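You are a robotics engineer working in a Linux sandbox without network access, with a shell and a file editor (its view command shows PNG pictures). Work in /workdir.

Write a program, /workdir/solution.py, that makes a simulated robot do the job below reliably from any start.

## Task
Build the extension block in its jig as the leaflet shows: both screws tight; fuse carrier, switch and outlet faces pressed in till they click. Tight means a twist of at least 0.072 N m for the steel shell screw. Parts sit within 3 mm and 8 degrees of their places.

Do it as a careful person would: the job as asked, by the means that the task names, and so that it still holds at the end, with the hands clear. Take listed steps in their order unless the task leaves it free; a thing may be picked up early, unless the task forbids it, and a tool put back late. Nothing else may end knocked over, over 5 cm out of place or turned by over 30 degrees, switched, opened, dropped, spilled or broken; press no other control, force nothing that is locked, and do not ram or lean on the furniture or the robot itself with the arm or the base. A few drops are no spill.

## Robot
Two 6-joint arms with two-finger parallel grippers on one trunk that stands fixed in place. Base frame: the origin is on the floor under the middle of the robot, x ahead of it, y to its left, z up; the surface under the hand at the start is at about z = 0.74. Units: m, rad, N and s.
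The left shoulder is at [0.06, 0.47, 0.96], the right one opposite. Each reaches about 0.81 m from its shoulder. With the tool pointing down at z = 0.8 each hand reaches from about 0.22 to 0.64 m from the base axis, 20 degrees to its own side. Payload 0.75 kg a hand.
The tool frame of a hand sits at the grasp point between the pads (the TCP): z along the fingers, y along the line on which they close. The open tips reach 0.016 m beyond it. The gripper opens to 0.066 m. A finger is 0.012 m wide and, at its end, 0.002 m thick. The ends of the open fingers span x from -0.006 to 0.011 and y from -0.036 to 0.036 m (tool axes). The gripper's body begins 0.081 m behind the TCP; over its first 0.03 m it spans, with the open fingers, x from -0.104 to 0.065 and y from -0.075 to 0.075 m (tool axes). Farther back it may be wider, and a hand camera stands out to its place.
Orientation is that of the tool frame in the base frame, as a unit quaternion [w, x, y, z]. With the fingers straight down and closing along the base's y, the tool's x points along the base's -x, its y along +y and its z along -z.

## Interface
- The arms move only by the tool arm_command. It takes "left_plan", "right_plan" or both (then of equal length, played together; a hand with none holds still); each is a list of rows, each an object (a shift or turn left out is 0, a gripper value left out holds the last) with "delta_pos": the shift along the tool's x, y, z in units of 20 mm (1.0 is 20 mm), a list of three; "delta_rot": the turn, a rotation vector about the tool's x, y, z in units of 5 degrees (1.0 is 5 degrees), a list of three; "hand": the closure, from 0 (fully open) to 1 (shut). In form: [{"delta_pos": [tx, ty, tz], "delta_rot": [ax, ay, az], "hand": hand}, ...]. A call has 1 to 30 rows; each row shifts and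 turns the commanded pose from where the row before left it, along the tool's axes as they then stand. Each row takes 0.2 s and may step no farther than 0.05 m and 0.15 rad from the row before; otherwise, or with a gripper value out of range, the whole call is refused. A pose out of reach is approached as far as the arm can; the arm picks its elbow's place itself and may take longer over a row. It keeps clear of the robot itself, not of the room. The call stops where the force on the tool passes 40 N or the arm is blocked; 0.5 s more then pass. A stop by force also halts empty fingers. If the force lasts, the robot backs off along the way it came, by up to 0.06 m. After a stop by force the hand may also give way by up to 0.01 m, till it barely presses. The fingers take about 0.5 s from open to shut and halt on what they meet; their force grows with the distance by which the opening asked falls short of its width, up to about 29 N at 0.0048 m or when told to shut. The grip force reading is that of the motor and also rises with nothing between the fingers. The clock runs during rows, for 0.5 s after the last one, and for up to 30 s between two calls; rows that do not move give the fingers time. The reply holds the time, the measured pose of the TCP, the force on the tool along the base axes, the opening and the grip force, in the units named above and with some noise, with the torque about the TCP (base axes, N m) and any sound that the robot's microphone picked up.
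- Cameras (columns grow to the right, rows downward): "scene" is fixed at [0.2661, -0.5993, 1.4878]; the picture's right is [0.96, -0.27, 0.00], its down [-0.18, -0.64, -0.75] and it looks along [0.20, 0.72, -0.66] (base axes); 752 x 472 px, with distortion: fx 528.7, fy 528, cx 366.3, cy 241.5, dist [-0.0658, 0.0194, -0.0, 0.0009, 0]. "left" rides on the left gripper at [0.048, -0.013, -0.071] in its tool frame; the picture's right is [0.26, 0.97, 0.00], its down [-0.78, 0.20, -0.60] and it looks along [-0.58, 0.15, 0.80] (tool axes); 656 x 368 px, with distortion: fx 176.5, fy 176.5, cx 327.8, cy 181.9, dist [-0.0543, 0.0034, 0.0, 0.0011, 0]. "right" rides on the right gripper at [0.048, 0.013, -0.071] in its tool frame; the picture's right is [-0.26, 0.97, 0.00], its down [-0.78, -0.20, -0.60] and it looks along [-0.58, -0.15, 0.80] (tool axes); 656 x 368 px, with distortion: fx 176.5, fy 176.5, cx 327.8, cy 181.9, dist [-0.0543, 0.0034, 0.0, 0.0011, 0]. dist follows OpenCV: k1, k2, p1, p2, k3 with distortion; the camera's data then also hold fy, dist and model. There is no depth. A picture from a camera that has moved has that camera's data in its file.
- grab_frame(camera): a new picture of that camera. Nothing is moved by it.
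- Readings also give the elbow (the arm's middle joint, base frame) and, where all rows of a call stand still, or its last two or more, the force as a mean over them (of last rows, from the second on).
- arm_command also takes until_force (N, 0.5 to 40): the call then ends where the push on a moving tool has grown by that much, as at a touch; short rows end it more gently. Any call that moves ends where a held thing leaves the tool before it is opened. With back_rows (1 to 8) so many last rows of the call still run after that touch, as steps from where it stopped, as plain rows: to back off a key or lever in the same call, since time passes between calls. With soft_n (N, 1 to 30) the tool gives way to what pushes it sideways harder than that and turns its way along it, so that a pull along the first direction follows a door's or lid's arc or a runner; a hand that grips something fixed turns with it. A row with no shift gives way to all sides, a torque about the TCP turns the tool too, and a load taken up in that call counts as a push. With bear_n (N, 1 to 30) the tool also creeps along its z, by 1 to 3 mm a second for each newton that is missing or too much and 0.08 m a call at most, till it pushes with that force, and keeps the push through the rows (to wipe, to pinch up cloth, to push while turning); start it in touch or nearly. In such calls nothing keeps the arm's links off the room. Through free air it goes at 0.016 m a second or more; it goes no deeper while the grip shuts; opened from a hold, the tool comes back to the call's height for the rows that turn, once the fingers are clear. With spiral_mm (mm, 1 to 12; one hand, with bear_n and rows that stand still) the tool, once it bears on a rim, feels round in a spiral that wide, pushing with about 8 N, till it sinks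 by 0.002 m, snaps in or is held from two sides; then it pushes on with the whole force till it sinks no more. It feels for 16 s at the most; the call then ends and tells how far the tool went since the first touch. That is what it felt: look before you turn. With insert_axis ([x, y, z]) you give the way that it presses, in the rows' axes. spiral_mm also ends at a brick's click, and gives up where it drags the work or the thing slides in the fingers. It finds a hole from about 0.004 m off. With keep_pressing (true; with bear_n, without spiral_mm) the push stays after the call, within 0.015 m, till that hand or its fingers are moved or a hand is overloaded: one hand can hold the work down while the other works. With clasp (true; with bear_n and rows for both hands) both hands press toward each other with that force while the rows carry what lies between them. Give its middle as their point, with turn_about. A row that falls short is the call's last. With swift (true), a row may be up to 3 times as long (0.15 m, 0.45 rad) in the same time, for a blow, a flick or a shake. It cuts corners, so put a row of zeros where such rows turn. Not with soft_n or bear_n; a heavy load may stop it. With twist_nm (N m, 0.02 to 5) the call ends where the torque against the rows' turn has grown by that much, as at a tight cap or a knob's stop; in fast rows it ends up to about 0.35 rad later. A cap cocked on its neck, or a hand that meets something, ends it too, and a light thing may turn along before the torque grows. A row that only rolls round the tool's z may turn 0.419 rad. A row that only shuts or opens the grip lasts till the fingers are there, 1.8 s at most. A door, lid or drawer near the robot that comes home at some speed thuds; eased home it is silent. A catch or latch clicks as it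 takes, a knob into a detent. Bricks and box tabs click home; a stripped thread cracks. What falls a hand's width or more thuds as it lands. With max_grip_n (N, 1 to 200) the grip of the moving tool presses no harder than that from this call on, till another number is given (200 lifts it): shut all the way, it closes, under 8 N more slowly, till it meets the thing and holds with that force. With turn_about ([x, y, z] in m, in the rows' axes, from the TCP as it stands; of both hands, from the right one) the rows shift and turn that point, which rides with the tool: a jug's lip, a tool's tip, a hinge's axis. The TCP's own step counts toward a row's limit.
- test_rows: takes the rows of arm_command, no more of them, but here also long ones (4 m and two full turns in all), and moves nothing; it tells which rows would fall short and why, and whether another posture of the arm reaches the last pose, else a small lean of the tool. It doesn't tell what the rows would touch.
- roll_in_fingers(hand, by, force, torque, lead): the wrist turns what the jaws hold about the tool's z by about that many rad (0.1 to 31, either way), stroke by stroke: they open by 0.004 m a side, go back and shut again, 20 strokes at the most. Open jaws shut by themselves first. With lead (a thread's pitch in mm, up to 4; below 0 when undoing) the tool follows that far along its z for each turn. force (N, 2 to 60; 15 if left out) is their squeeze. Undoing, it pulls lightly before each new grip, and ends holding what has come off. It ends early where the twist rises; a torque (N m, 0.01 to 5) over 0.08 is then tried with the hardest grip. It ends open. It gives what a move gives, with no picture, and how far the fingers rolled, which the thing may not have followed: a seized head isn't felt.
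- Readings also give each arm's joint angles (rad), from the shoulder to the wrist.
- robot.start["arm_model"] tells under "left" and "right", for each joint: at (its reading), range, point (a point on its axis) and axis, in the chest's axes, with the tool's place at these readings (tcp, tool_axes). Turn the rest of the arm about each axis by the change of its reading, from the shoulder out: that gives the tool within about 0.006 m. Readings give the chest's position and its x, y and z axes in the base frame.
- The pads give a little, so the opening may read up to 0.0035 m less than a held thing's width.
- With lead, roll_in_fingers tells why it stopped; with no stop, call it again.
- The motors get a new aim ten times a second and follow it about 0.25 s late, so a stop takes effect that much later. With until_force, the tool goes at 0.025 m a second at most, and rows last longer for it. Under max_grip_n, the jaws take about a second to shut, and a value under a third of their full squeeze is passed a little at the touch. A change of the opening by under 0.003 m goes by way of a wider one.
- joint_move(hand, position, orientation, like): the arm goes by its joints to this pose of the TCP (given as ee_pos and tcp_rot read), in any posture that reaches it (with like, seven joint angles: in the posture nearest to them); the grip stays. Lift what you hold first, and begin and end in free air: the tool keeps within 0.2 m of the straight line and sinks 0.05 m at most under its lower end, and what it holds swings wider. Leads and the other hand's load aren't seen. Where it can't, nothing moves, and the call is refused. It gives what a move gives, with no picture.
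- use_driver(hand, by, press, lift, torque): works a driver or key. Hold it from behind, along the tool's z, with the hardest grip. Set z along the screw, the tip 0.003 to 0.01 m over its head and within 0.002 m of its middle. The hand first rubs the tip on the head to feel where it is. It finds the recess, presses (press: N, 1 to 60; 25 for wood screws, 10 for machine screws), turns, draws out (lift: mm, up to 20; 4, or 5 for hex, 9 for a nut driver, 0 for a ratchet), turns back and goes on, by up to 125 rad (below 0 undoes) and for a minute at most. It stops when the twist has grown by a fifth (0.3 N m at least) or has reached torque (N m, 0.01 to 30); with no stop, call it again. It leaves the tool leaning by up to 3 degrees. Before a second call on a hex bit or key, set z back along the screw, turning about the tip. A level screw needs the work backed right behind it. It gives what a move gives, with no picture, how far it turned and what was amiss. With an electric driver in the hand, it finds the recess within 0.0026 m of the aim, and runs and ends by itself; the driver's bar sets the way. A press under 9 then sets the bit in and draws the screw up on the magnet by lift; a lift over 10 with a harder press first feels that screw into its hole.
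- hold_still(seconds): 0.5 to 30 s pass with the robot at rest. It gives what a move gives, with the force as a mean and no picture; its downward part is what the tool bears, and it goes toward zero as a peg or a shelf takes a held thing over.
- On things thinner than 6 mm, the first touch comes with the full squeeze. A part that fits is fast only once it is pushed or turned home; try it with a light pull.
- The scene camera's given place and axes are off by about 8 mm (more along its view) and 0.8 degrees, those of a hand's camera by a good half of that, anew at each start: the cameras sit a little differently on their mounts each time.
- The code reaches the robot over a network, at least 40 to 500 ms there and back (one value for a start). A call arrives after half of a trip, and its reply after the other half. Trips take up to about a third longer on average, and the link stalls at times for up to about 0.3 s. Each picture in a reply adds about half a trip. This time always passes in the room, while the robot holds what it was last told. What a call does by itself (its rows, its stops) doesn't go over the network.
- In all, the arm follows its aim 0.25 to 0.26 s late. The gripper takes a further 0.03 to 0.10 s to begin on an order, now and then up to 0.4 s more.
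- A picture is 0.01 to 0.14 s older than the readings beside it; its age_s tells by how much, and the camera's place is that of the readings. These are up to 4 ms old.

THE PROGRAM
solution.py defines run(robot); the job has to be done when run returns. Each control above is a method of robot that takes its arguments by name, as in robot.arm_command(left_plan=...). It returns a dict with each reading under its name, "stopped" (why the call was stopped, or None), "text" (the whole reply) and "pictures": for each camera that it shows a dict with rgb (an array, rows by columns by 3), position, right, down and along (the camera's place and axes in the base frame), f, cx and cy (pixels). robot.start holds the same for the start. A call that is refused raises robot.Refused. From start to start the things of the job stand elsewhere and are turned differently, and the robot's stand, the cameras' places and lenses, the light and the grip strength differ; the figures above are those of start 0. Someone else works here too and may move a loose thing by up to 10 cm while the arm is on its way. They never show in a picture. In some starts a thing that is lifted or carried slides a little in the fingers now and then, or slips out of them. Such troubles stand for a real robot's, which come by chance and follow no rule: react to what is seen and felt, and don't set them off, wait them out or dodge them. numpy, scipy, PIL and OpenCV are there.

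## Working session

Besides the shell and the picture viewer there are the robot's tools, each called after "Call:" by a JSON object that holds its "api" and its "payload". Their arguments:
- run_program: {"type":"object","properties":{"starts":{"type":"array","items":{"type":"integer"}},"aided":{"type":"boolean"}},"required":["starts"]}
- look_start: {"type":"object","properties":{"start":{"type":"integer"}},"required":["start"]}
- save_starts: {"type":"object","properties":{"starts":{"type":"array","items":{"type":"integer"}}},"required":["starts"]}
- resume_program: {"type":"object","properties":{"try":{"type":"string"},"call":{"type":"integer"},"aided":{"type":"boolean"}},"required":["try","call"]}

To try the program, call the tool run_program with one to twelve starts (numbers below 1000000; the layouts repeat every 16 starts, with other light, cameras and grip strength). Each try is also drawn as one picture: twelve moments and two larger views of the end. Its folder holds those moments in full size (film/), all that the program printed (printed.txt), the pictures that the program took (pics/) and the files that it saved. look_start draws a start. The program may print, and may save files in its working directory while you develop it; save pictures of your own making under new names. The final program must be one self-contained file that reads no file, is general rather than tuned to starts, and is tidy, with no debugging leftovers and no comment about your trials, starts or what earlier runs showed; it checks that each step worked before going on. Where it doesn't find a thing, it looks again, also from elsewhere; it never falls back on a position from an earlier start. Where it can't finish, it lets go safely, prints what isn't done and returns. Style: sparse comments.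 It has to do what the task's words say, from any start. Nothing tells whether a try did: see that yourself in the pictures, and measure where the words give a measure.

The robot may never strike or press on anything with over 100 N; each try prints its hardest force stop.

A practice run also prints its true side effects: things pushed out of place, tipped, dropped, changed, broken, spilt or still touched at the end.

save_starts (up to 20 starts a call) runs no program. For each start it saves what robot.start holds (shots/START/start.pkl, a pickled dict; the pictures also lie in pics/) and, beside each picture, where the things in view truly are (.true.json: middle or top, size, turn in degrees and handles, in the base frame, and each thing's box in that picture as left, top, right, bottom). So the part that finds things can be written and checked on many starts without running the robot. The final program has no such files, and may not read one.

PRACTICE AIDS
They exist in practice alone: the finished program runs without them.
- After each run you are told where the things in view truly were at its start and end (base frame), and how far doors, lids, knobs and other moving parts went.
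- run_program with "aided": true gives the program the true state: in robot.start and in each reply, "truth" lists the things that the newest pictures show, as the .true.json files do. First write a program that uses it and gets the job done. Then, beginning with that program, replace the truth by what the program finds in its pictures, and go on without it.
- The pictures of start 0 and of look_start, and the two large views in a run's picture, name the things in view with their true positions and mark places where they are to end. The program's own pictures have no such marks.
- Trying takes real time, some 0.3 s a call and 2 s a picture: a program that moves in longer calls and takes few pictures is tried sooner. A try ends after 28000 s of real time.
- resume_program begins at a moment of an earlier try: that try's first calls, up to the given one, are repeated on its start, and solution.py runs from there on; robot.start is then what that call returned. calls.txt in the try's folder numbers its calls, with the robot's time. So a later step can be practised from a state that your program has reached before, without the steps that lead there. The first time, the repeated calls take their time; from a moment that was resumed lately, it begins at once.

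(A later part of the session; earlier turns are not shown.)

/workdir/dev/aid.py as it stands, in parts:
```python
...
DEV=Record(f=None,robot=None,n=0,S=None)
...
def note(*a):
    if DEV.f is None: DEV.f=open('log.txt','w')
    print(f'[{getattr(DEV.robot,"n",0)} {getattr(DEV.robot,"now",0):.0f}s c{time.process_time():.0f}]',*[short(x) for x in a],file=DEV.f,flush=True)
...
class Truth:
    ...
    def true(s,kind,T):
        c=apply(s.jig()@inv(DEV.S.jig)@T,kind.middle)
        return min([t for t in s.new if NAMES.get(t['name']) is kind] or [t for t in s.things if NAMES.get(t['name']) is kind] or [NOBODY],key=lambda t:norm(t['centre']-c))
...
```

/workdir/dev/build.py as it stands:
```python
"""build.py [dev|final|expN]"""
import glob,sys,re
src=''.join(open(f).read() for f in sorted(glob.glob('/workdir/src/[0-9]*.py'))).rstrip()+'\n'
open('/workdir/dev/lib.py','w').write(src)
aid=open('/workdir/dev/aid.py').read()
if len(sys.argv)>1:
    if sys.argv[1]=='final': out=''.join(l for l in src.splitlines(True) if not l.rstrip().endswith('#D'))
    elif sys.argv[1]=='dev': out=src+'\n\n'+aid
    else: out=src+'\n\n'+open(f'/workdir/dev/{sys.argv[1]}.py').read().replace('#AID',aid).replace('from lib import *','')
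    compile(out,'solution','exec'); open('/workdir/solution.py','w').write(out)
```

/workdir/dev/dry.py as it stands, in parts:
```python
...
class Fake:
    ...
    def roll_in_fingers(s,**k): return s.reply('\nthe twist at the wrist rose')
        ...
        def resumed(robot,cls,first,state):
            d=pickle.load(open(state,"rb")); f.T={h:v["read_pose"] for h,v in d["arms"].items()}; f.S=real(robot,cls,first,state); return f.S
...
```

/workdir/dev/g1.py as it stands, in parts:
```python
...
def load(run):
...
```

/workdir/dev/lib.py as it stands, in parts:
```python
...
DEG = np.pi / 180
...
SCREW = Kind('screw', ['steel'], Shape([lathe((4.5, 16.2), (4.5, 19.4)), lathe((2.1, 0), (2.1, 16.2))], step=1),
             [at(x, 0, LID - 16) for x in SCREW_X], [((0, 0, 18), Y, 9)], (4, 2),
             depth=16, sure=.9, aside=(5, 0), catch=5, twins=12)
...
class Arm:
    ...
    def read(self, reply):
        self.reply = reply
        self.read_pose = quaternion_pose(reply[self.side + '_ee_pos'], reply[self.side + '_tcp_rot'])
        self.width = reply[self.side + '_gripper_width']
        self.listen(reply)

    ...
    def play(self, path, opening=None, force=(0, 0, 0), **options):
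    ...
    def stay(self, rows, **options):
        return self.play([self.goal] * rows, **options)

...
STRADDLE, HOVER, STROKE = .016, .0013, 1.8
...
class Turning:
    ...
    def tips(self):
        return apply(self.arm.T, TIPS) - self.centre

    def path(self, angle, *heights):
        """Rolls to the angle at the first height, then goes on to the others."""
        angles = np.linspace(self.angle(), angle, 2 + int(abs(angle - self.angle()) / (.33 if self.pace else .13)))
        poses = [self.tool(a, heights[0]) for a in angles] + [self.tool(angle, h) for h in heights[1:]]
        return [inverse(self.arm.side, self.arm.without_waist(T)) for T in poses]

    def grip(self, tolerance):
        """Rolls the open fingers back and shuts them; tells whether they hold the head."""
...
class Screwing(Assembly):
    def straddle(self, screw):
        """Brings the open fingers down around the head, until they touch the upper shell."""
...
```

View /workdir/v/a.png

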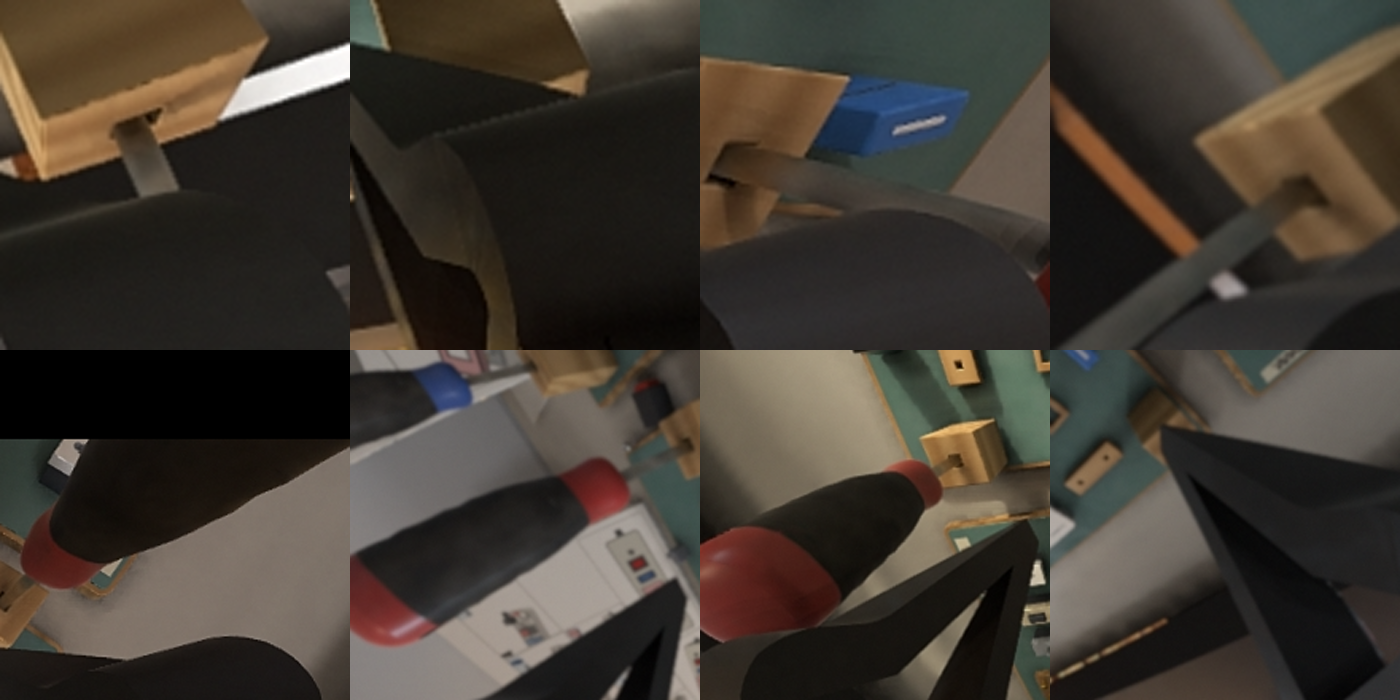

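```bash
cd /workdir/dev; ls exp*.py; cat > exp30.py <<'E'
from lib import *
#AID
def run(robot):
    S=resumed(robot,Job,7,'/workdir/runs/021_start23/state/610.pkl'); robot=DEV.robot
    screw=[p for p in S.parts if p.seat is SCREW.seats[1]][0]
    t=S.straddle(screw); arm=t.arm
    def say(tag):
        r=arm.reply; note(tag,'tq',-np.dot(r[arm.side+'_torque'],arm.read_pose[:3,2]),'q6',round(r[arm.side+'_joint angles'][6]*1e3),'w',arm.width*1e3,'z',t.tips()[2]*1e3,robot.true(SCREW,screw.T)['yaw'],(r['stopped'] or '')[:30])
    for k in range(10):
        t.pace={'swift':True}; t.grip(.0018)
        if 3<k<9: t.pace={}; arm.play(t.path(STROKE,HOVER),force=-1.5*Z,twist_nm=[.1,.08,.06,.04,.03][k-4]); say(f'free {k}'); t.pace={'swift':True}
        arm.play(t.path(STROKE,HOVER),force=-1.5*Z,**t.pace); say('free')
        arm.stay(3,opening=STRADDLE,force=-2*Z)
    t.grip(.0007); t.pace={}
    for a in np.r_[70,80,np.arange(86,150,1.5)]:
        arm.play(t.path(-STROKE+a*DEG,HOVER)[1:],force=-1.5*Z); say(f'step {a}')
    arm.stay(3,opening=STRADDLE,force=-2*Z)
    for tw in .05,.072,.09,.11,.14,.18:
        t.pace={'swift':True}; t.grip(.0007); t.pace={}
        arm.play(t.path(0,HOVER),force=-1.5*Z,twist_nm=tw); say(f'twist {tw}')
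        arm.stay(3,opening=STRADDLE,force=-2*Z)
    t.pace={'swift':True}; t.grip(.0007)
    for tq in .075,.1,.15:
        r=robot.roll_in_fingers(hand=arm.side,by=1.5,force=60,torque=tq,lead=.8); arm.read(r); say(f'roll {tq}')
    print(open('log.txt').read()[-200:])
E
python3 build.py exp30; ls ../runs/021_start23/state; sed -n 608,612p ../runs/021_start23/calls.txt | cut -c1-100
```

```text
exp1.py
exp10.py
exp2.py
exp3.py
exp4.py
exp5.py
exp6.py
exp7.py
exp8.py
exp9.py
211.pkl
228.pkl
244.pkl
260.pkl
280.pkl
296.pkl
308.pkl
328.pkl
348.pkl
367.pkl
384.pkl
399.pkl
419.pkl
43.pkl
434.pkl
449.pkl
464.pkl
481.pkl
610.pkl
710.pkl
727.pkl
739.pkl
754.pkl
781.pkl
799.pkl
827.pkl
608 1359.4 s arm_command
609 1361.0 s arm_command
610 1363.1 s arm_command
611 1368.2 s arm_command
612 1372.9 s arm_command
```

Call:
{"api": "resume_program", "payload": {"try": "021_start23", "call": 610, "aided": true}}

```text
start 23: the program ran to its end; ended at 1766 s after 152 calls; force stops 0; side effects: none; picture: runs/022_start23/film.png
truly, at the start (base frame, m): grey cord sleeve middle [0.616, -0.078, 0.762], turned -133.0 degrees; upper block shell middle [0.396, -0.011, 0.759], turned -124.0 degrees; brass contact strip middle [0.59, 0.2, 0.761], turned -90.0 degrees; brass contact strip middle [0.55, 0.2, 0.761], turned -90.0 degrees; blue fuse carrier middle [0.484, -0.251, 0.767], turned -168.0 degrees; black mains switch middle [0.413, -0.149, 0.768], turned -116.0 degrees; steel shell screw middle [0.354, -0.221, 0.75], turned 153.0 degrees; steel shell screw middle [0.474, -0.167, 0.762], turned -99.0 degrees; pink outlet face middle [0.469, 0.232, 0.758], turned 57.0 degrees; pink outlet face middle [0.636, 0.272, 0.752], turned -74.0 degrees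; pink outlet face middle [0.618, 0.089, 0.758], turned -119.0 degrees; cross screwdriver middle [0.444, -0.242, 0.858], turned 92.0 degrees; extension block work board middle [0.505, -0.005, 0.775], turned -90.0 degrees; cross screwdriver middle [0.574, -0.339, 0.858], turned 92.0 degrees; lower block shell middle [0.55, -0.005, 0.765], turned -90.0 degrees; white socket module middle [0.45, -0.37, 0.765], turned -90.0 degrees
truly, at the end (base frame, m): grey cord sleeve middle [0.414, -0.11, 0.765], turned -90.0 degrees; upper block shell middle [0.415, -0.004, 0.775], turned -90.0 degrees; brass contact strip middle [0.405, 0.034, 0.764], turned 90.0 degrees; brass contact strip middle [0.424, 0.034, 0.764], turned 90.0 degrees; blue fuse carrier middle [0.414, -0.032, 0.77], turned 89.0 degrees; black mains switch middle [0.414, -0.06, 0.771], turned -91.0 degrees; steel shell screw middle [0.414, -0.083, 0.776], turned -6.0 degrees; pink outlet face middle [0.347, 0.231, 0.758], turned 57.0 degrees; pink outlet face middle [0.299, 0.158, 0.758], turned 91.0 degrees; pink outlet face middle [0.498, 0.088, 0.755], turned -117.0 degrees; lower block shell middle [0.414, -0.004, 0.765], turned -90.0 degrees; extension block work board middle [0.369, -0.005, 0.775], turned -89.0 degrees; cross screwdriver middle [0.309, -0.242, 0.858], turned 46.0 degrees; white socket module middle [0.45, -0.37, 0.765], turned -90.0 degrees; cross screwdriver middle [0.574, -0.339, 0.858], turned 92.0 degrees; cream switch module middle [0.45, -0.425, 0.768], turned -90.0 degrees
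q6 136 w 66.0 z 0.89 -5.0 the force on the tool changed 
[152 1766s c3]    >> roll_in_fingers  heard: snap fingers rolled: 1.501 strokes: 2
[152 1766s c3] roll 0.15 tq 0.07 q6 1637 w 14.5 z 1.3 -6.0
```

```bash
cd /workdir/runs; grep -v -E "regrip|lower" 022_start23/log.txt | sed -E 's/^\[([0-9]+) [^]]*\]/\1/' | cut -c1-330
```

```text
6    look 0.66 194 [ 1.4 -0.2  0.1 -2.6  5.2  0.4]
14    felt [-1.7 -2.6 -0.5  0. ]
14 straddle [ 0.1 -0.6 -0.7]
19 free tq 0.13 q6 1888 w 8.0 z 1.12 173.0 
23 free tq 0.09 q6 1888 w 8.1 z 1.64 -33.0 
28 free tq 0.04 q6 1885 w 8.1 z 0.57 122.0 
32 free tq 0.12 q6 1887 w 7.5 z 0.26 -84.0 
40 free 4 tq 0.06 q6 1890 w 7.8 z 0.39 71.0 
41 free tq 0.1 q6 1890 w 7.8 z 0.49 71.0 
45 free 5 tq 0.1 q6 1892 w 8.2 z 0.12 -134.0 
46 free tq 0.12 q6 1892 w 8.2 z 0.12 -135.0 
51 free 6 tq 0.09 q6 1892 w 8.0 z 1.06 19.0 
52 free tq 0.05 q6 1894 w 8.0 z 1.2 19.0 
56    >> arm_command stopped in row 20 (right hand): the torque grew by the amount asked; the commanded pose is now the measured one stopped in row 20 (right hand): the torque grew by the amount asked; the commanded pose is now the measured one
56 free 7 tq -0.07 q6 496 w 8.0 z 0.18 -107.0 stopped in row 20 (right hand)
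57 free tq 0.12 q6 1880 w 8.0 z 3.38 174.0 
65 free 8 tq 0.13 q6 1876 w 7.7 z 1.9 -32.0 
66 free tq 0.11 q6 1878 w 7.7 z 1.9 -32.0 
71 free tq 0.07 q6 1874 w 7.7 z 1.37 123.0 
77 step 70.0 tq 0.05 q6 -511 w 7.6 z 0.88 53.0 
78 step 80.0 tq 0.08 q6 -337 w 7.6 z 1.03 43.0 
79 step 86.0 tq 0.07 q6 -229 w 7.6 z 1.05 37.0 
80 step 87.5 tq 0.11 q6 -202 w 7.6 z 0.94 36.0 
81 step 89.0 tq 0.13 q6 -182 w 7.6 z 0.92 35.0 
82 step 90.5 tq 0.14 q6 -157 w 7.6 z 0.96 33.0 
83 step 92.0 tq 0.12 q6 -131 w 7.6 z 0.96 32.0 
84 step 93.5 tq 0.05 q6 -91 w 7.6 z 1.02 30.0 
85 step 95.0 tq 0.14 q6 -70 w 7.5 z 1.0 29.0 
86 step 96.5 tq 0.11 q6 -45 w 7.5 z 1.01 27.0 
87 step 98.0 tq 0.11 q6 -21 w 7.5 z 0.89 26.0 
88 step 99.5 tq 0.15 q6 5 w 7.5 z 0.79 24.0 
89 step 101.0 tq 0.18 q6 31 w 7.5 z 0.82 23.0 
90 step 102.5 tq 0.17 q6 56 w 7.5 z 0.8 21.0 
91 step 104.0 tq 0.11 q6 80 w 7.5 z 0.81 20.0 
92 step 105.5 tq 0.15 q6 105 w 7.5 z 0.79 19.0 
93 step 107.0 tq 0.16 q6 129 w 7.5 z 0.82 17.0 
94 step 108.5 tq 0.06 q6 166 w 7.5 z 0.88 15.0 
95 step 110.0 tq 0.14 q6 188 w 7.5 z 0.88 14.0 
96 step 111.5 tq 0.17 q6 215 w 7.5 z 0.9 13.0 
97 step 113.0 tq 0.18 q6 239 w 7.5 z 0.9 11.0 
98 step 114.5 tq 0.17 q6 265 w 7.5 z 0.87 11.0 
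99 step 116.0 tq 0.15 q6 290 w 7.6 z 0.91 9.0 
100 step 117.5 tq 0.19 q6 314 w 7.6 z 0.88 9.0 
101 step 119.0 tq 0.18 q6 342 w 7.6 z 0.89 8.0 
102 step 120.5 tq 0.12 q6 372 w 7.6 z 0.89 7.0 
103 step 122.0 tq 0.12 q6 401 w 7.5 z 0.89 6.0 
104 step 123.5 tq 0.14 q6 424 w 7.6 z 0.89 6.0 
105 step 125.0 tq 0.14 q6 450 w 7.6 z 0.87 5.0 
106 step 126.5 tq 0.09 q6 476 w 7.6 z 0.86 5.0 
107 step 128.0 tq 0.08 q6 506 w 7.6 z 1.04 5.0 
108 step 129.5 tq 0.12 q6 538 w 7.7 z 1.05 4.0 
109 step 131.0 tq 0.12 q6 559 w 7.7 z 1.0 4.0 
110 step 132.5 tq 0.11 q6 588 w 7.7 z 1.11 4.0 
111 step 134.0 tq 0.1 q6 611 w 7.7 z 1.11 4.0 
112 step 135.5 tq 0.1 q6 644 w 7.7 z 1.08 3.0 
113 step 137.0 tq 0.08 q6 667 w 7.7 z 1.22 3.0 
114 step 138.5 tq 0.06 q6 695 w 7.7 z 1.09 3.0 
115 step 140.0 tq 0.1 q6 719 w 7.7 z 1.22 3.0 
116 step 141.5 tq 0.15 q6 747 w 7.7 z 1.19 3.0 
117 step 143.0 tq 0.1 q6 773 w 7.9 z 1.19 2.0 
118 step 144.5 tq 0.11 q6 792 w 7.9 z 1.3 2.0 
119 step 146.0 tq 0.17 q6 820 w 7.9 z 1.17 2.0 
120 step 147.5 tq 0.15 q6 850 w 7.9 z 1.1 2.0 
121 step 149.0 tq 0.15 q6 878 w 7.8 z 1.1 2.0 
126 twist 0.05 tq 0.15 q6 65 w 7.9 z 0.83 1.0 
130 twist 0.072 tq 0.11 q6 66 w 7.6 z 0.89 0.0 
134 twist 0.09 tq 0.19 q6 65 w 7.5 z 1.21 -1.0 
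138 twist 0.11 tq 0.19 q6 70 w 7.8 z 0.82 -3.0 
142 twist 0.14 tq 0.13 q6 77 w 8.0 z 0.25 -4.0 
146 twist 0.18 tq 0.15 q6 70 w 7.6 z 1.1 -5.0 
150    >> roll_in_fingers it has come off its thread and is still held heard: pop fingers rolled: 0.14 strokes: 2 stopped: it has come off its thread and is still held
150 roll 0.075 tq -0.03 q6 -628 w 56.8 z -15.8 -5.0 it has come off its thread and
151    >> roll_in_fingers the force on the tool changed by as much as was asked; the commanded pose is now the measured one stopped: the force on the tool changed by as much as was asked; the commanded pose is now the measured one fingers rolled: 0.0 strokes: 1
151 roll 0.1 tq -0.05 q6 136 w 66.0 z 0.89 -5.0 the force on the tool changed 
152    >> roll_in_fingers  heard: snap fingers rolled: 1.501 strokes: 2
152 roll 0.15 tq 0.07 q6 1637 w 14.5 z 1.3 -6.0 
```

```bash
cd /workdir; sed -n 1,137p src/00_geometry.py; sed -n 138,156p src/10_shapes.py; python3 -c "
import pickle
m=pickle.load(open('shots/0/start.pkl','rb'))['arm_model']['right']
print([(j['range']) for j in (m['joints'] if 'joints' in m else m)])"
```

```text
"""Builds the extension block: finds the parts, pulls the jig within reach, assembles, pushes the jig back."""
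import contextlib
import copy
import functools
import itertools
import re
from types import SimpleNamespace as Record

import cv2
import numpy as np
from scipy.spatial import ConvexHull
from scipy.spatial.transform import Rotation

MM = 1e-3
DEG = np.pi / 180
X, Y, Z = np.eye(3)
RANDOM = np.random.default_rng(0)


# ---------------------------------------------------------------- geometry

def rot(vector):
    return cv2.Rodrigues(np.array(vector, float))[0]


def rotvec(R):
    return cv2.Rodrigues(np.ascontiguousarray(R[:3, :3]))[0].ravel()


def pose(R=None, p=(0, 0, 0)):
    T = np.eye(4)
    T[:3, 3] = p
    if R is not None:
        T[:3, :3] = R
    return T


def at(x=0, y=0, z=0, yaw=0):
    return pose(rot(Z * yaw), np.array([x, y, z]) * MM)


def inv(T):
    return pose(T[:3, :3].T, -T[:3, :3].T @ T[:3, 3])


def apply(T, points):
    return np.asarray(points) @ T[:3, :3].T + T[:3, 3]


def shifted(T, shift):
    return pose(T[:3, :3], T[:3, 3] + shift)


def nudged(T, step, pivot=None):
    """T shifted by step[:3] and turned by step[3:] about the pivot, all in the outer frame's axes."""
    R = rot(step[3:])
    pivot = T[:3, 3] if pivot is None else pivot
    return pose(R @ T[:3, :3], pivot + R @ (T[:3, 3] - pivot) + step[:3])


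def gap(A, B):
    """The step that takes A to B."""
    return np.r_[B[:3, 3] - A[:3, 3], rotvec(B[:3, :3] @ A[:3, :3].T)]


def norm(v):
    return np.sqrt(np.einsum('...k,...k', v, v))


def unit(v):
    return v / (norm(v)[..., None] + 1e-12)


def wrap(angle):
    return (angle + np.pi) % (2 * np.pi) - np.pi


def yaw_of(T):
    return np.arctan2(T[1, 0], T[0, 0])


def level(angle):
    return np.array([np.cos(angle), np.sin(angle), 0])


def downward(yaw, pitch=0, lean=0):
    """Tool axes with the camera's side toward yaw; a positive pitch lowers the camera's side."""
    return rot(Z * yaw) @ np.diag([1., -1, -1]) @ rot(X * lean) @ rot(-Y * pitch)


# ---------------------------------------------------------------- arm kinematics

SHOULDER = {'left': np.array([.06, .47, .96]), 'right': np.array([.06, -.47, .96])}
UPPER_ARM, FOREARM, HAND = np.array([.05955, 0, .3]), .3, .19975
LOWEST = np.array([-2.9, -1.7, .5, -2.9, .3, -2.95])
HIGHEST = np.array([2.9, 1.18, 2.9, 2.9, 2.12, 2.95])


def chain(side, q):
    """Tool pose, elbow, wrist and joint axes."""
    waist = rot(Z * q[0])
    elbow = SHOULDER[side] + waist @ rot(Y * q[1]) @ UPPER_ARM
    forearm = waist @ rot(Y * (q[1] + q[2])) @ rot(Z * q[3])
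    wrist = elbow + FOREARM * forearm[:, 2]
    R = forearm @ rot(Y * q[4]) @ rot(Z * q[5])
    axes = np.array([Z, waist[:, 1], waist[:, 1], forearm[:, 2], forearm[:, 1], R[:, 2]])
    return pose(R, wrist + HAND * R[:, 2]), elbow, wrist, axes


def forward(side, q):
    return chain(side, q)[0]


def jacobian(side, q, point):
    _, elbow, wrist, axes = chain(side, q)
    origins = np.array([SHOULDER[side], SHOULDER[side], elbow, wrist, wrist, wrist])
    return np.c_[np.cross(axes, point - origins), axes].T


def inverse(side, T):
    """Joint angles for a tool pose or an array of them; beyond reach the elbow comes out straight."""
    w = T[..., :3, 3] - HAND * T[..., :3, 2] - SHOULDER[side]
    length, crank = norm(UPPER_ARM), np.arctan2(UPPER_ARM[0], UPPER_ARM[2])
    bend = np.arccos(np.clip((norm(w) ** 2 - length ** 2 - FOREARM ** 2) / (2 * length * FOREARM), -1, 1))
    waist = np.arctan2(w[..., 1], w[..., 0])
    lift = (np.arctan2(norm(w[..., :2]), w[..., 2]) - crank
            - np.arctan2(FOREARM * np.sin(bend), length + FOREARM * np.cos(bend)))
    c, s, C, S = np.cos(waist), np.sin(waist), np.cos(lift + bend + crank), np.sin(lift + bend + crank)
    M = np.stack([c * C, s * C, -S, -s, c, 0 * c, c * S, s * S, C], -1).reshape(*w.shape, 3) @ T[..., :3, :3]
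    return np.stack([waist, lift, bend + crank, np.arctan2(M[..., 1, 2], M[..., 0, 2]),
                     np.arccos(np.clip(M[..., 2, 2], -1, 1)), np.arctan2(M[..., 2, 1], -M[..., 2, 0])], -1)


def allowed(q):
    return ((q > LOWEST) & (q < HIGHEST)).all(-1)


# A finger in the tool's axes, from its pad's plane outward; the lines are its outline as the hand's camera sees it.
FINGER = [np.array([[-1.3, 0, 16], [8, 0, 16], [8.3, 2.4, 16], [-1.3, 2.4, 16], [-29, 7.7, -60], [24, 7.7, -60],
                    [19, 25, -35], [-19, 25, -35], [24, 26, -60], [-29, 26, -60]]),
          np.array([[x, y, z] for y in (7, 26) for x, z in ((18, -38), (27, -46), (28, -56), (22, -85),
                                                            (-24, -85), (-24, -45))])]
PAD_X = 3.4
FINGER_LINES = [((-3.7, .7, 9.4), (-24, 6.4, -46.7), 14, 1), ((1.5, 0, 16), (5.2, 0, 16), 3, -1),
                ((9.4, 4.9, 10.5), (17, 21.7, -27.7), 12, -1)]


def inside_board(points):
    """How far each point (jig frame) lies within the board's outline."""
    return (np.array(BOARD[2:]) / 2 * MM - np.abs(points[..., :2] - np.array(BOARD[:2]) * MM)).min(-1)


def on_finger(points, sign, width):
    return np.asarray(points, float) * [1, sign, 1] + [0, sign * width / MM / 2, 0]

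Traceback (most recent call last):
  File "<string>", line 4, in <module>
    print([(j['range']) for j in (m['joints'] if 'joints' in m else m)])
            ~^^^^^^^^^
TypeError: string indices must be integers, not 'str'
```

```bash
cd /workdir; wc -l src/*.py; ls dev | head -80; ls runs | tail -20
```

```text
   146 src/00_geometry.py
   156 src/10_shapes.py
    98 src/15_parts.py
   207 src/20_vision.py
    74 src/30_room.py
   273 src/40_arm.py
   211 src/50_survey.py
   393 src/55_finding.py
   316 src/60_handling.py
   132 src/70_board.py
   297 src/80_assembly.py
   134 src/85_screws.py
    53 src/90_job.py
  2490 total
C25.pkl
S7_0.pkl
S7_11.pkl
S7_2.pkl
S7_3.pkl
S7_7.pkl
S7_9.pkl
S8_0.pkl
S8_11.pkl
S8_2.pkl
S8_3.pkl
S8_9.pkl
V1.pkl
V_005_start13.pkl
V_005_start14.pkl
V_005_start2.pkl
V_006_start9.pkl
__pycache__
a1.py
a2.py
a3.py
a4.py
a5.py
a6.py
a7.py
a8.py
a9.py
aid.py
aimlog.py
ba.py
build.py
c1.py
c2.py
c3.py
c4.py
cam.py
cl.py
crop.py
cs.py
d1.py
d2.py
d4.py
d5.py
d6.py
d7.py
d8.py
data
dbg.py
dry.py
dryall.sh
e1.py
e2.py
e3.py
e4.py
e5.py
e6.py
e7.py
e8.py
ed.py
exp1.py
exp10.py
exp2.py
exp3.py
exp30.py
exp4.py
exp5.py
exp6.py
exp7.py
exp8.py
exp9.py
f1.py
f2.py
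f3.py
f4.py
fitlib.py
g1.py
g2.py
g3.py
g4.py
g5.py
019_start14
019_start7
019_start9
020_start0
020_start10
020_start11
020_start14
020_start2
020_start3
020_start5
020_start9
021_start17
021_start20
021_start22
021_start23
021_start24
021_start28
021_start29
021_start31
022_start23
```

```bash
cd /workdir; cat src/00_geometry.py src/40_arm.py
```

```text
"""Builds the extension block: finds the parts, pulls the jig within reach, assembles, pushes the jig back."""
import contextlib
import copy
import functools
import itertools
import re
from types import SimpleNamespace as Record

import cv2
import numpy as np
from scipy.spatial import ConvexHull
from scipy.spatial.transform import Rotation

MM = 1e-3
DEG = np.pi / 180
X, Y, Z = np.eye(3)
RANDOM = np.random.default_rng(0)


# ---------------------------------------------------------------- geometry

def rot(vector):
    return cv2.Rodrigues(np.array(vector, float))[0]


def rotvec(R):
    return cv2.Rodrigues(np.ascontiguousarray(R[:3, :3]))[0].ravel()


def pose(R=None, p=(0, 0, 0)):
    T = np.eye(4)
    T[:3, 3] = p
    if R is not None:
        T[:3, :3] = R
    return T


def at(x=0, y=0, z=0, yaw=0):
    return pose(rot(Z * yaw), np.array([x, y, z]) * MM)


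def inv(T):
    return pose(T[:3, :3].T, -T[:3, :3].T @ T[:3, 3])


def apply(T, points):
    return np.asarray(points) @ T[:3, :3].T + T[:3, 3]


def shifted(T, shift):
    return pose(T[:3, :3], T[:3, 3] + shift)


def nudged(T, step, pivot=None):
    """T shifted by step[:3] and turned by step[3:] about the pivot, all in the outer frame's axes."""
    R = rot(step[3:])
    pivot = T[:3, 3] if pivot is None else pivot
    return pose(R @ T[:3, :3], pivot + R @ (T[:3, 3] - pivot) + step[:3])


def gap(A, B):
    """The step that takes A to B."""
    return np.r_[B[:3, 3] - A[:3, 3], rotvec(B[:3, :3] @ A[:3, :3].T)]


def norm(v):
    return np.sqrt(np.einsum('...k,...k', v, v))


def unit(v):
    return v / (norm(v)[..., None] + 1e-12)


def wrap(angle):
    return (angle + np.pi) % (2 * np.pi) - np.pi


def yaw_of(T):
    return np.arctan2(T[1, 0], T[0, 0])


def level(angle):
    return np.array([np.cos(angle), np.sin(angle), 0])


def downward(yaw, pitch=0, lean=0):
    """Tool axes with the camera's side toward yaw; a positive pitch lowers the camera's side."""
    return rot(Z * yaw) @ np.diag([1., -1, -1]) @ rot(X * lean) @ rot(-Y * pitch)


# ---------------------------------------------------------------- arm kinematics

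SHOULDER = {'left': np.array([.06, .47, .96]), 'right': np.array([.06, -.47, .96])}
UPPER_ARM, FOREARM, HAND = np.array([.05955, 0, .3]), .3, .19975
LOWEST = np.array([-2.9, -1.7, .5, -2.9, .3, -2.95])
HIGHEST = np.array([2.9, 1.18, 2.9, 2.9, 2.12, 2.95])


def chain(side, q):
    """Tool pose, elbow, wrist and joint axes."""
    waist = rot(Z * q[0])
    elbow = SHOULDER[side] + waist @ rot(Y * q[1]) @ UPPER_ARM
    forearm = waist @ rot(Y * (q[1] + q[2])) @ rot(Z * q[3])
    wrist = elbow + FOREARM * forearm[:, 2]
    R = forearm @ rot(Y * q[4]) @ rot(Z * q[5])
    axes = np.array([Z, waist[:, 1], waist[:, 1], forearm[:, 2], forearm[:, 1], R[:, 2]])
    return pose(R, wrist + HAND * R[:, 2]), elbow, wrist, axes


def forward(side, q):
    return chain(side, q)[0]


def jacobian(side, q, point):
    _, elbow, wrist, axes = chain(side, q)
    origins = np.array([SHOULDER[side], SHOULDER[side], elbow, wrist, wrist, wrist])
    return np.c_[np.cross(axes, point - origins), axes].T


def inverse(side, T):
    """Joint angles for a tool pose or an array of them; beyond reach the elbow comes out straight."""
    w = T[..., :3, 3] - HAND * T[..., :3, 2] - SHOULDER[side]
    length, crank = norm(UPPER_ARM), np.arctan2(UPPER_ARM[0], UPPER_ARM[2])
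    bend = np.arccos(np.clip((norm(w) ** 2 - length ** 2 - FOREARM ** 2) / (2 * length * FOREARM), -1, 1))
    waist = np.arctan2(w[..., 1], w[..., 0])
    lift = (np.arctan2(norm(w[..., :2]), w[..., 2]) - crank
            - np.arctan2(FOREARM * np.sin(bend), length + FOREARM * np.cos(bend)))
    c, s, C, S = np.cos(waist), np.sin(waist), np.cos(lift + bend + crank), np.sin(lift + bend + crank)
    M = np.stack([c * C, s * C, -S, -s, c, 0 * c, c * S, s * S, C], -1).reshape(*w.shape, 3) @ T[..., :3, :3]
    return np.stack([waist, lift, bend + crank, np.arctan2(M[..., 1, 2], M[..., 0, 2]),
                     np.arccos(np.clip(M[..., 2, 2], -1, 1)), np.arctan2(M[..., 2, 1], -M[..., 2, 0])], -1)


def allowed(q):
    return ((q > LOWEST) & (q < HIGHEST)).all(-1)


def awkwardness(side, T):
    """The cost of working at each tool pose: near the ends of the joints' ranges or with the hand aslant."""
    q = inverse(side, T)
    bend, wrist, roll, slant = q[..., 2], q[..., 4], np.abs(q[..., 5]), 1 + T[..., 2, 2]
    excess = [3 * (.85 - bend), 12 * (.66 - bend), 4 * (bend - 2.1), 4 * (.65 - wrist), 2 * (roll - 2.5)]
    possible = allowed(q) & (bend > .54) & (wrist > .4) & (roll < 2.8) & (slant < .5)
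    return np.where(possible, np.maximum(excess, 0).sum(0) + 4 * slant, np.inf)


# ---------------------------------------------------------------- one arm

class Trouble(Exception):
    """A step did not work out; the caller retries."""


class Lost(Trouble):
    """The part is not where it was thought to be."""


OPEN, PAD_GIVE = .066, .0012
STIFFNESS = np.array([65, 200, 200, 40, 200, 13])
PARKED = {side: pose(downward(np.pi), [.27, sign * .47, 1.09]) for side, sign in (('left', 1), ('right', -1))}


def quaternion_pose(position, q):
    w, v = q[0], np.array(q[1:], float)
    return pose(rot(unit(v) * 2 * np.arctan2(norm(v), w)), position)


def camera_pose(picture):
    u, _, vt = np.linalg.svd(np.array([picture['right'], picture['down'], picture['along']]).T)
    return pose(u @ vt, picture['position'])


def between(A, B, step, turn=.08):
    """Poses on the straight way from A to B, without A."""
    way = gap(A, B)
    n = int(max(1, np.ceil(norm(way[:3]) / step), np.ceil(norm(way[3:]) / turn)))
    return [nudged(A, way * k / n) for k in range(1, n + 1)]


class Arm:
    """Poses are true ones: the readings plus the joint offsets that the calibration finds."""

    def __init__(self, robot, side):
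        self.robot, self.side, self.clicked, self.popped = robot, side, False, False
        self.offset = self.usual_offset = np.zeros(6)
        self.read(robot.start)
        self.aim, self.goal = self.read_pose, self.q
        self.heading = self.slack = self.lag = np.zeros(6)
        self.opening, self.part, self.widths = OPEN, None, (0, 0)
        self.picture = robot.start['pictures'][side]
        self.given_mount = inv(self.read_pose) @ camera_pose(self.picture)
        self.mount = self.seen_mount = self.given_mount
        self.masks, self.mat_colour = {}, None

    def read(self, reply):
        self.reply = reply
        self.read_pose = quaternion_pose(reply[self.side + '_ee_pos'], reply[self.side + '_tcp_rot'])
        self.width = reply[self.side + '_gripper_width']
        self.listen(reply)

    def listen(self, reply):
        for sound in re.findall(r'snap|pop', ' '.join(re.findall(r'heard: .*', reply.get('text', '')))):
            self.clicked = sound == 'snap'
            self.popped |= sound == 'pop'

    @property
    def q(self):
        return inverse(self.side, self.read_pose) + self.offset

    @property
    def T(self):
        return forward(self.side, self.q)

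    def correct(self, offset):
        self.goal, self.offset = self.goal - self.offset + offset, offset

    def holds(self, tolerance=.0025):
        return self.widths[0] - tolerance < self.width + PAD_GIVE < self.widths[1] + tolerance

    def shut(self, least, most=0, rows=5):
        """Shuts the fingers on something that should be of this width, or of a width in this range."""
        self.stay(rows, opening=0)
        self.widths = least, max(least, most)
        self.opening = self.widths[1]

    def holds_at(self, T):
        """Takes note of where the newest picture shows the held part."""
        self.part.T, self.part.grip = T, inv(T) @ self.view().tool

    def points(self):
        load = [apply(inv(self.part.grip), self.part.kind.skin)] if self.part else []
        return np.vstack([hand_points(self.opening), *load])

    def friction(self, q):
        """How far each joint's command has to lead it."""
        reach = np.hypot(*(chain(self.side, q)[2] - SHOULDER[self.side])[:2])
        band = .003 + .02 * reach
        return np.array([0, .005 - band, -.0065, 0, 0, 0]) + self.heading * [.0046, band, .0065, .0035, .003, .006]

    def send(self, aims, hand=None, **options):
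        """Plays commanded poses; returns why the arm stopped early, if it did."""
        steps = []
        for T in aims:
            steps += between(steps[-1] if steps else self.aim, T, .047, .43 if options.get('swift') else .145)
        for first in range(0, len(steps), 30):
            rows = []
            for T in steps[first:first + 30]:
                move, self.aim = inv(self.aim) @ T, T
                rows.append({'delta_pos': (move[:3, 3] / .02).tolist(), 'delta_rot': (rotvec(move) / (5 * DEG)).tolist()})
                if hand is not None:
                    rows[-1]['hand'] = float(hand)
            self.read(self.robot.arm_command(**{self.side + '_plan': rows}, **options))
            if self.reply['stopped']:
                self.aim, self.goal = self.read_pose, self.q
                return self.reply['stopped']
            if 'out of reach' in self.reply['text']:
                self.aim, self.goal = self.command(self.q), self.q
                return 'out of reach'

    def command(self, q, push=(0, 0, 0)):
        """The pose to ask for: each joint is led by its friction and by the force to be exerted."""
        lead = jacobian(self.side, q, forward(self.side, q)[:3, 3])[:3].T @ push / STIFFNESS
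        return forward(self.side, q - self.offset + self.friction(q) + self.lag + lead)

    def play(self, path, opening=None, force=(0, 0, 0), **options):
        aims = []
        for q in path:
            self.slack = np.clip(self.slack + (q - self.goal) / 5e-4, -1, 1)
            self.heading, self.goal = np.where(np.abs(self.slack) == 1, self.slack, self.heading), q
            aims.append(self.command(q, force))
        if opening is not None:
            self.opening = opening
        return self.send(aims, None if opening is None else 1 - opening / OPEN, **options)

    def move(self, *poses, step=.012, fine=False, **options):
        return self.play(self.line(*poses, step=step, fine=fine), **options)

    def stay(self, rows, **options):
        return self.play([self.goal] * rows, **options)

    def settle(self):
        """Goes on from where the arm is; the waist rests in the middle of its friction."""
        self.goal = self.q
        self.heading, self.slack = self.heading * [0, 1, 1, 1, 1, 1], self.slack * [0, 1, 1, 1, 1, 1]

    def relax(self):
        """Goes on from where the arm is, with all joints in the middle of their friction, where none creeps."""
        self.goal = self.q
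        self.heading = self.slack = np.zeros(6)

    def reset(self):
        """The commanded pose drifts and cannot be read; after a move by the joints it is the measured one."""
        self.relax()
        self.lag = np.zeros(6)
        T = self.read_pose
        with contextlib.suppress(self.robot.Refused):
            self.read(self.robot.joint_move(hand=self.side, position=T[:3, 3].tolist(),
                                            orientation=np.roll(Rotation.from_matrix(T[:3, :3]).as_quat(), 1).tolist(),
                                            like=list(self.reply[self.side + '_joint angles'])))
            self.aim, self.goal = self.read_pose, self.q

    def trim(self):
        """Learns from how far the free arm has missed its goal."""
        self.lag = np.clip(self.lag + (self.goal - self.q) * [0, .8, .6, .6, .6, .6], -.02, .02)
        self.settle()

    def feel_down(self, most):
        """Sinks in small steps until the hand no longer follows; tells whether it met something."""
        heights = [self.T[2, 3]]
        for _ in range(round(most / .002) + 3):
            self.move(shifted(forward(self.side, self.goal), -.002 * Z), fine=True)
            heights.append(self.T[2, 3])
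            if len(heights) > 3 and heights[-3] - heights[-1] < .0011:
                note('   felt', (np.diff(heights) * 1e3).round(1))  #D
                return True

    def without_waist(self, T):
        """T swung about the fingertips into the arm's present plane, since the waist only moves in jerks."""
        tips, wrist, waist = apply(T, .022 * Z), apply(T, -HAND * Z), self.goal[0]
        for _ in range(2):
            swing = level(waist + np.pi / 2) @ (wrist - SHOULDER[self.side]) / (wrist - tips)[2]
            T = nudged(T, np.r_[0, 0, 0, level(waist) * swing], tips)
            wrist = apply(T, -HAND * Z)
        return T

    def line(self, *poses, step=.012, fine=False, start=None):
        ends = [forward(self.side, self.goal) if start is None else start]
        ends += [self.without_waist(T) if fine else T for T in poses]
        return [inverse(self.side, T) for a, b in zip(ends, ends[1:]) for T in between(a, b, step)]

    def sweep(self, q0, q1, step=.012):
        """The straight way in joint space, without its start."""
        probes = [forward(self.side, q) for q in np.linspace(q0, q1, 5)]
        steps = np.array([gap(a, b) for a, b in zip(probes, probes[1:])])
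        n = int(np.ceil(4 * max(norm(steps[:, :3]).max(), norm(steps[:, 3:]).max() * .15, 1e-6) / step))
        return np.linspace(q0, q1, n + 1)[1:]

    def raised(self, q, height):
        T = forward(self.side, q)
        T[2, 3] = max(T[2, 3], height)
        inward = unit((SHOULDER[self.side] - T[:3, 3]) * [1, 1, 0])
        for pull in np.arange(0, .2, .01):
            if inverse(self.side, shifted(T, inward * pull))[2] > .6:
                break
        return np.clip(inverse(self.side, shifted(T, inward * pull)), LOWEST, HIGHEST)

    def route(self, goal, obstacles, margin):
        """Joint positions between which the straight ways to the goal are free, or None."""
        points, start = self.points(), self.goal
        ends = [(obstacles.arm_clearance(self.side, q, points), forward(self.side, q)[:3, 3]) for q in (start, goal)]

        def free(q):
            tip = forward(self.side, q)[:3, 3]
            need = min(margin, *(clearance - .002 + .1 * norm(tip - end) for clearance, end in ends))
            return obstacles.arm_clearance(self.side, q, points) > need

        def clear(*way):
            return all(free(q) for a, b in zip(way, way[1:]) for path in [self.sweep(a, b)]
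                       for k in (2, 0, 1, 3) for q in path[k::4])

        low = max(end[2] for _, end in ends)
        for via in [[]] + [[self.raised(start, z), self.raised(goal, z)] for z in (low + .025, .88, .94, 1.02) if z > low]:
            if clear(start, *via, goal):
                return [start, *via, goal]
        trees = [[start]], [[goal]]
        for k in range(500):
            own, other = trees[k % 2], trees[1 - k % 2]
            way = own[RANDOM.integers(len(own))]
            step = (RANDOM.normal(size=6) + [0, 0, 1, 0, 0, 0]) * [.04, .04, .04, .2, .2, .4] * RANDOM.uniform(.2, 1.3)
            q = inverse(self.side, nudged(forward(self.side, way[-1]), step))
            if allowed(q) and norm(q - way[-1]) < 1.5 and clear(way[-1], q):
                own.append(way + [q])
                rest = min(other, key=lambda end: norm(end[-1] - q) - 5 * forward(self.side, end[-1])[2, 3])
                if clear(q, rest[-1]):
                    way = (own[-1] + rest[::-1])[::1 - 2 * (k % 2)]
                    for i in range(len(way) - 2, 0, -1):
                        if clear(way[i - 1], way[i + 1]):
                            del way[i]
                    return way

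    def paced(self, way, obstacles):
        """One joint position for each row; slow where there is little room."""
        points, rows = self.points(), []
        for a, b in zip(way, way[1:]):
            path = np.vstack([a, self.sweep(a, b)])
            poses = [forward(self.side, q) for q in path]
            steps = np.array([gap(P, Q) for P, Q in zip(poses, poses[1:])])
            speed = np.clip([.7 * obstacles.arm_clearance(self.side, q, points) for q in path[1:]], .012, .036)
            time = np.r_[0, np.cumsum(np.maximum(norm(steps[:, :3]), norm(steps[:, 3:]) * .27) / speed + 1e-6)]
            ticks = np.linspace(0, time[-1], int(time[-1]) + 2)[1:]
            rows += [a + (b - a) * share for share in np.interp(ticks, time, np.linspace(0, 1, len(time)))] + [b]
        return rows

    def look(self):
        reply = self.robot.grab_frame(camera=self.side)
        self.picture = reply['pictures'][self.side]
        self.listen(reply)
        return self.view()

    def view(self):
        view = View(self.picture, np.eye(4))
        view.arm, view.width = self, self.width
        view.read_q = inverse(self.side, camera_pose(self.picture) @ inv(self.given_mount))
        self.locate(view)
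        key = round(self.width / MM)
        if key not in self.masks:
            self.masks[key] = hand_mask(view, self.seen_mount, key * MM)
        view.range = self.masks[key]
        return view

    def locate(self, view):
        view.tool = forward(self.side, view.read_q + self.offset)
        view.T = view.tool @ self.mount

    def find_camera(self, pictures):
        self.seen_mount, score = find_mount([View(p, self.given_mount) for p in pictures], self.width)
        self.mount, self.masks = self.seen_mount, {}
        return score
```

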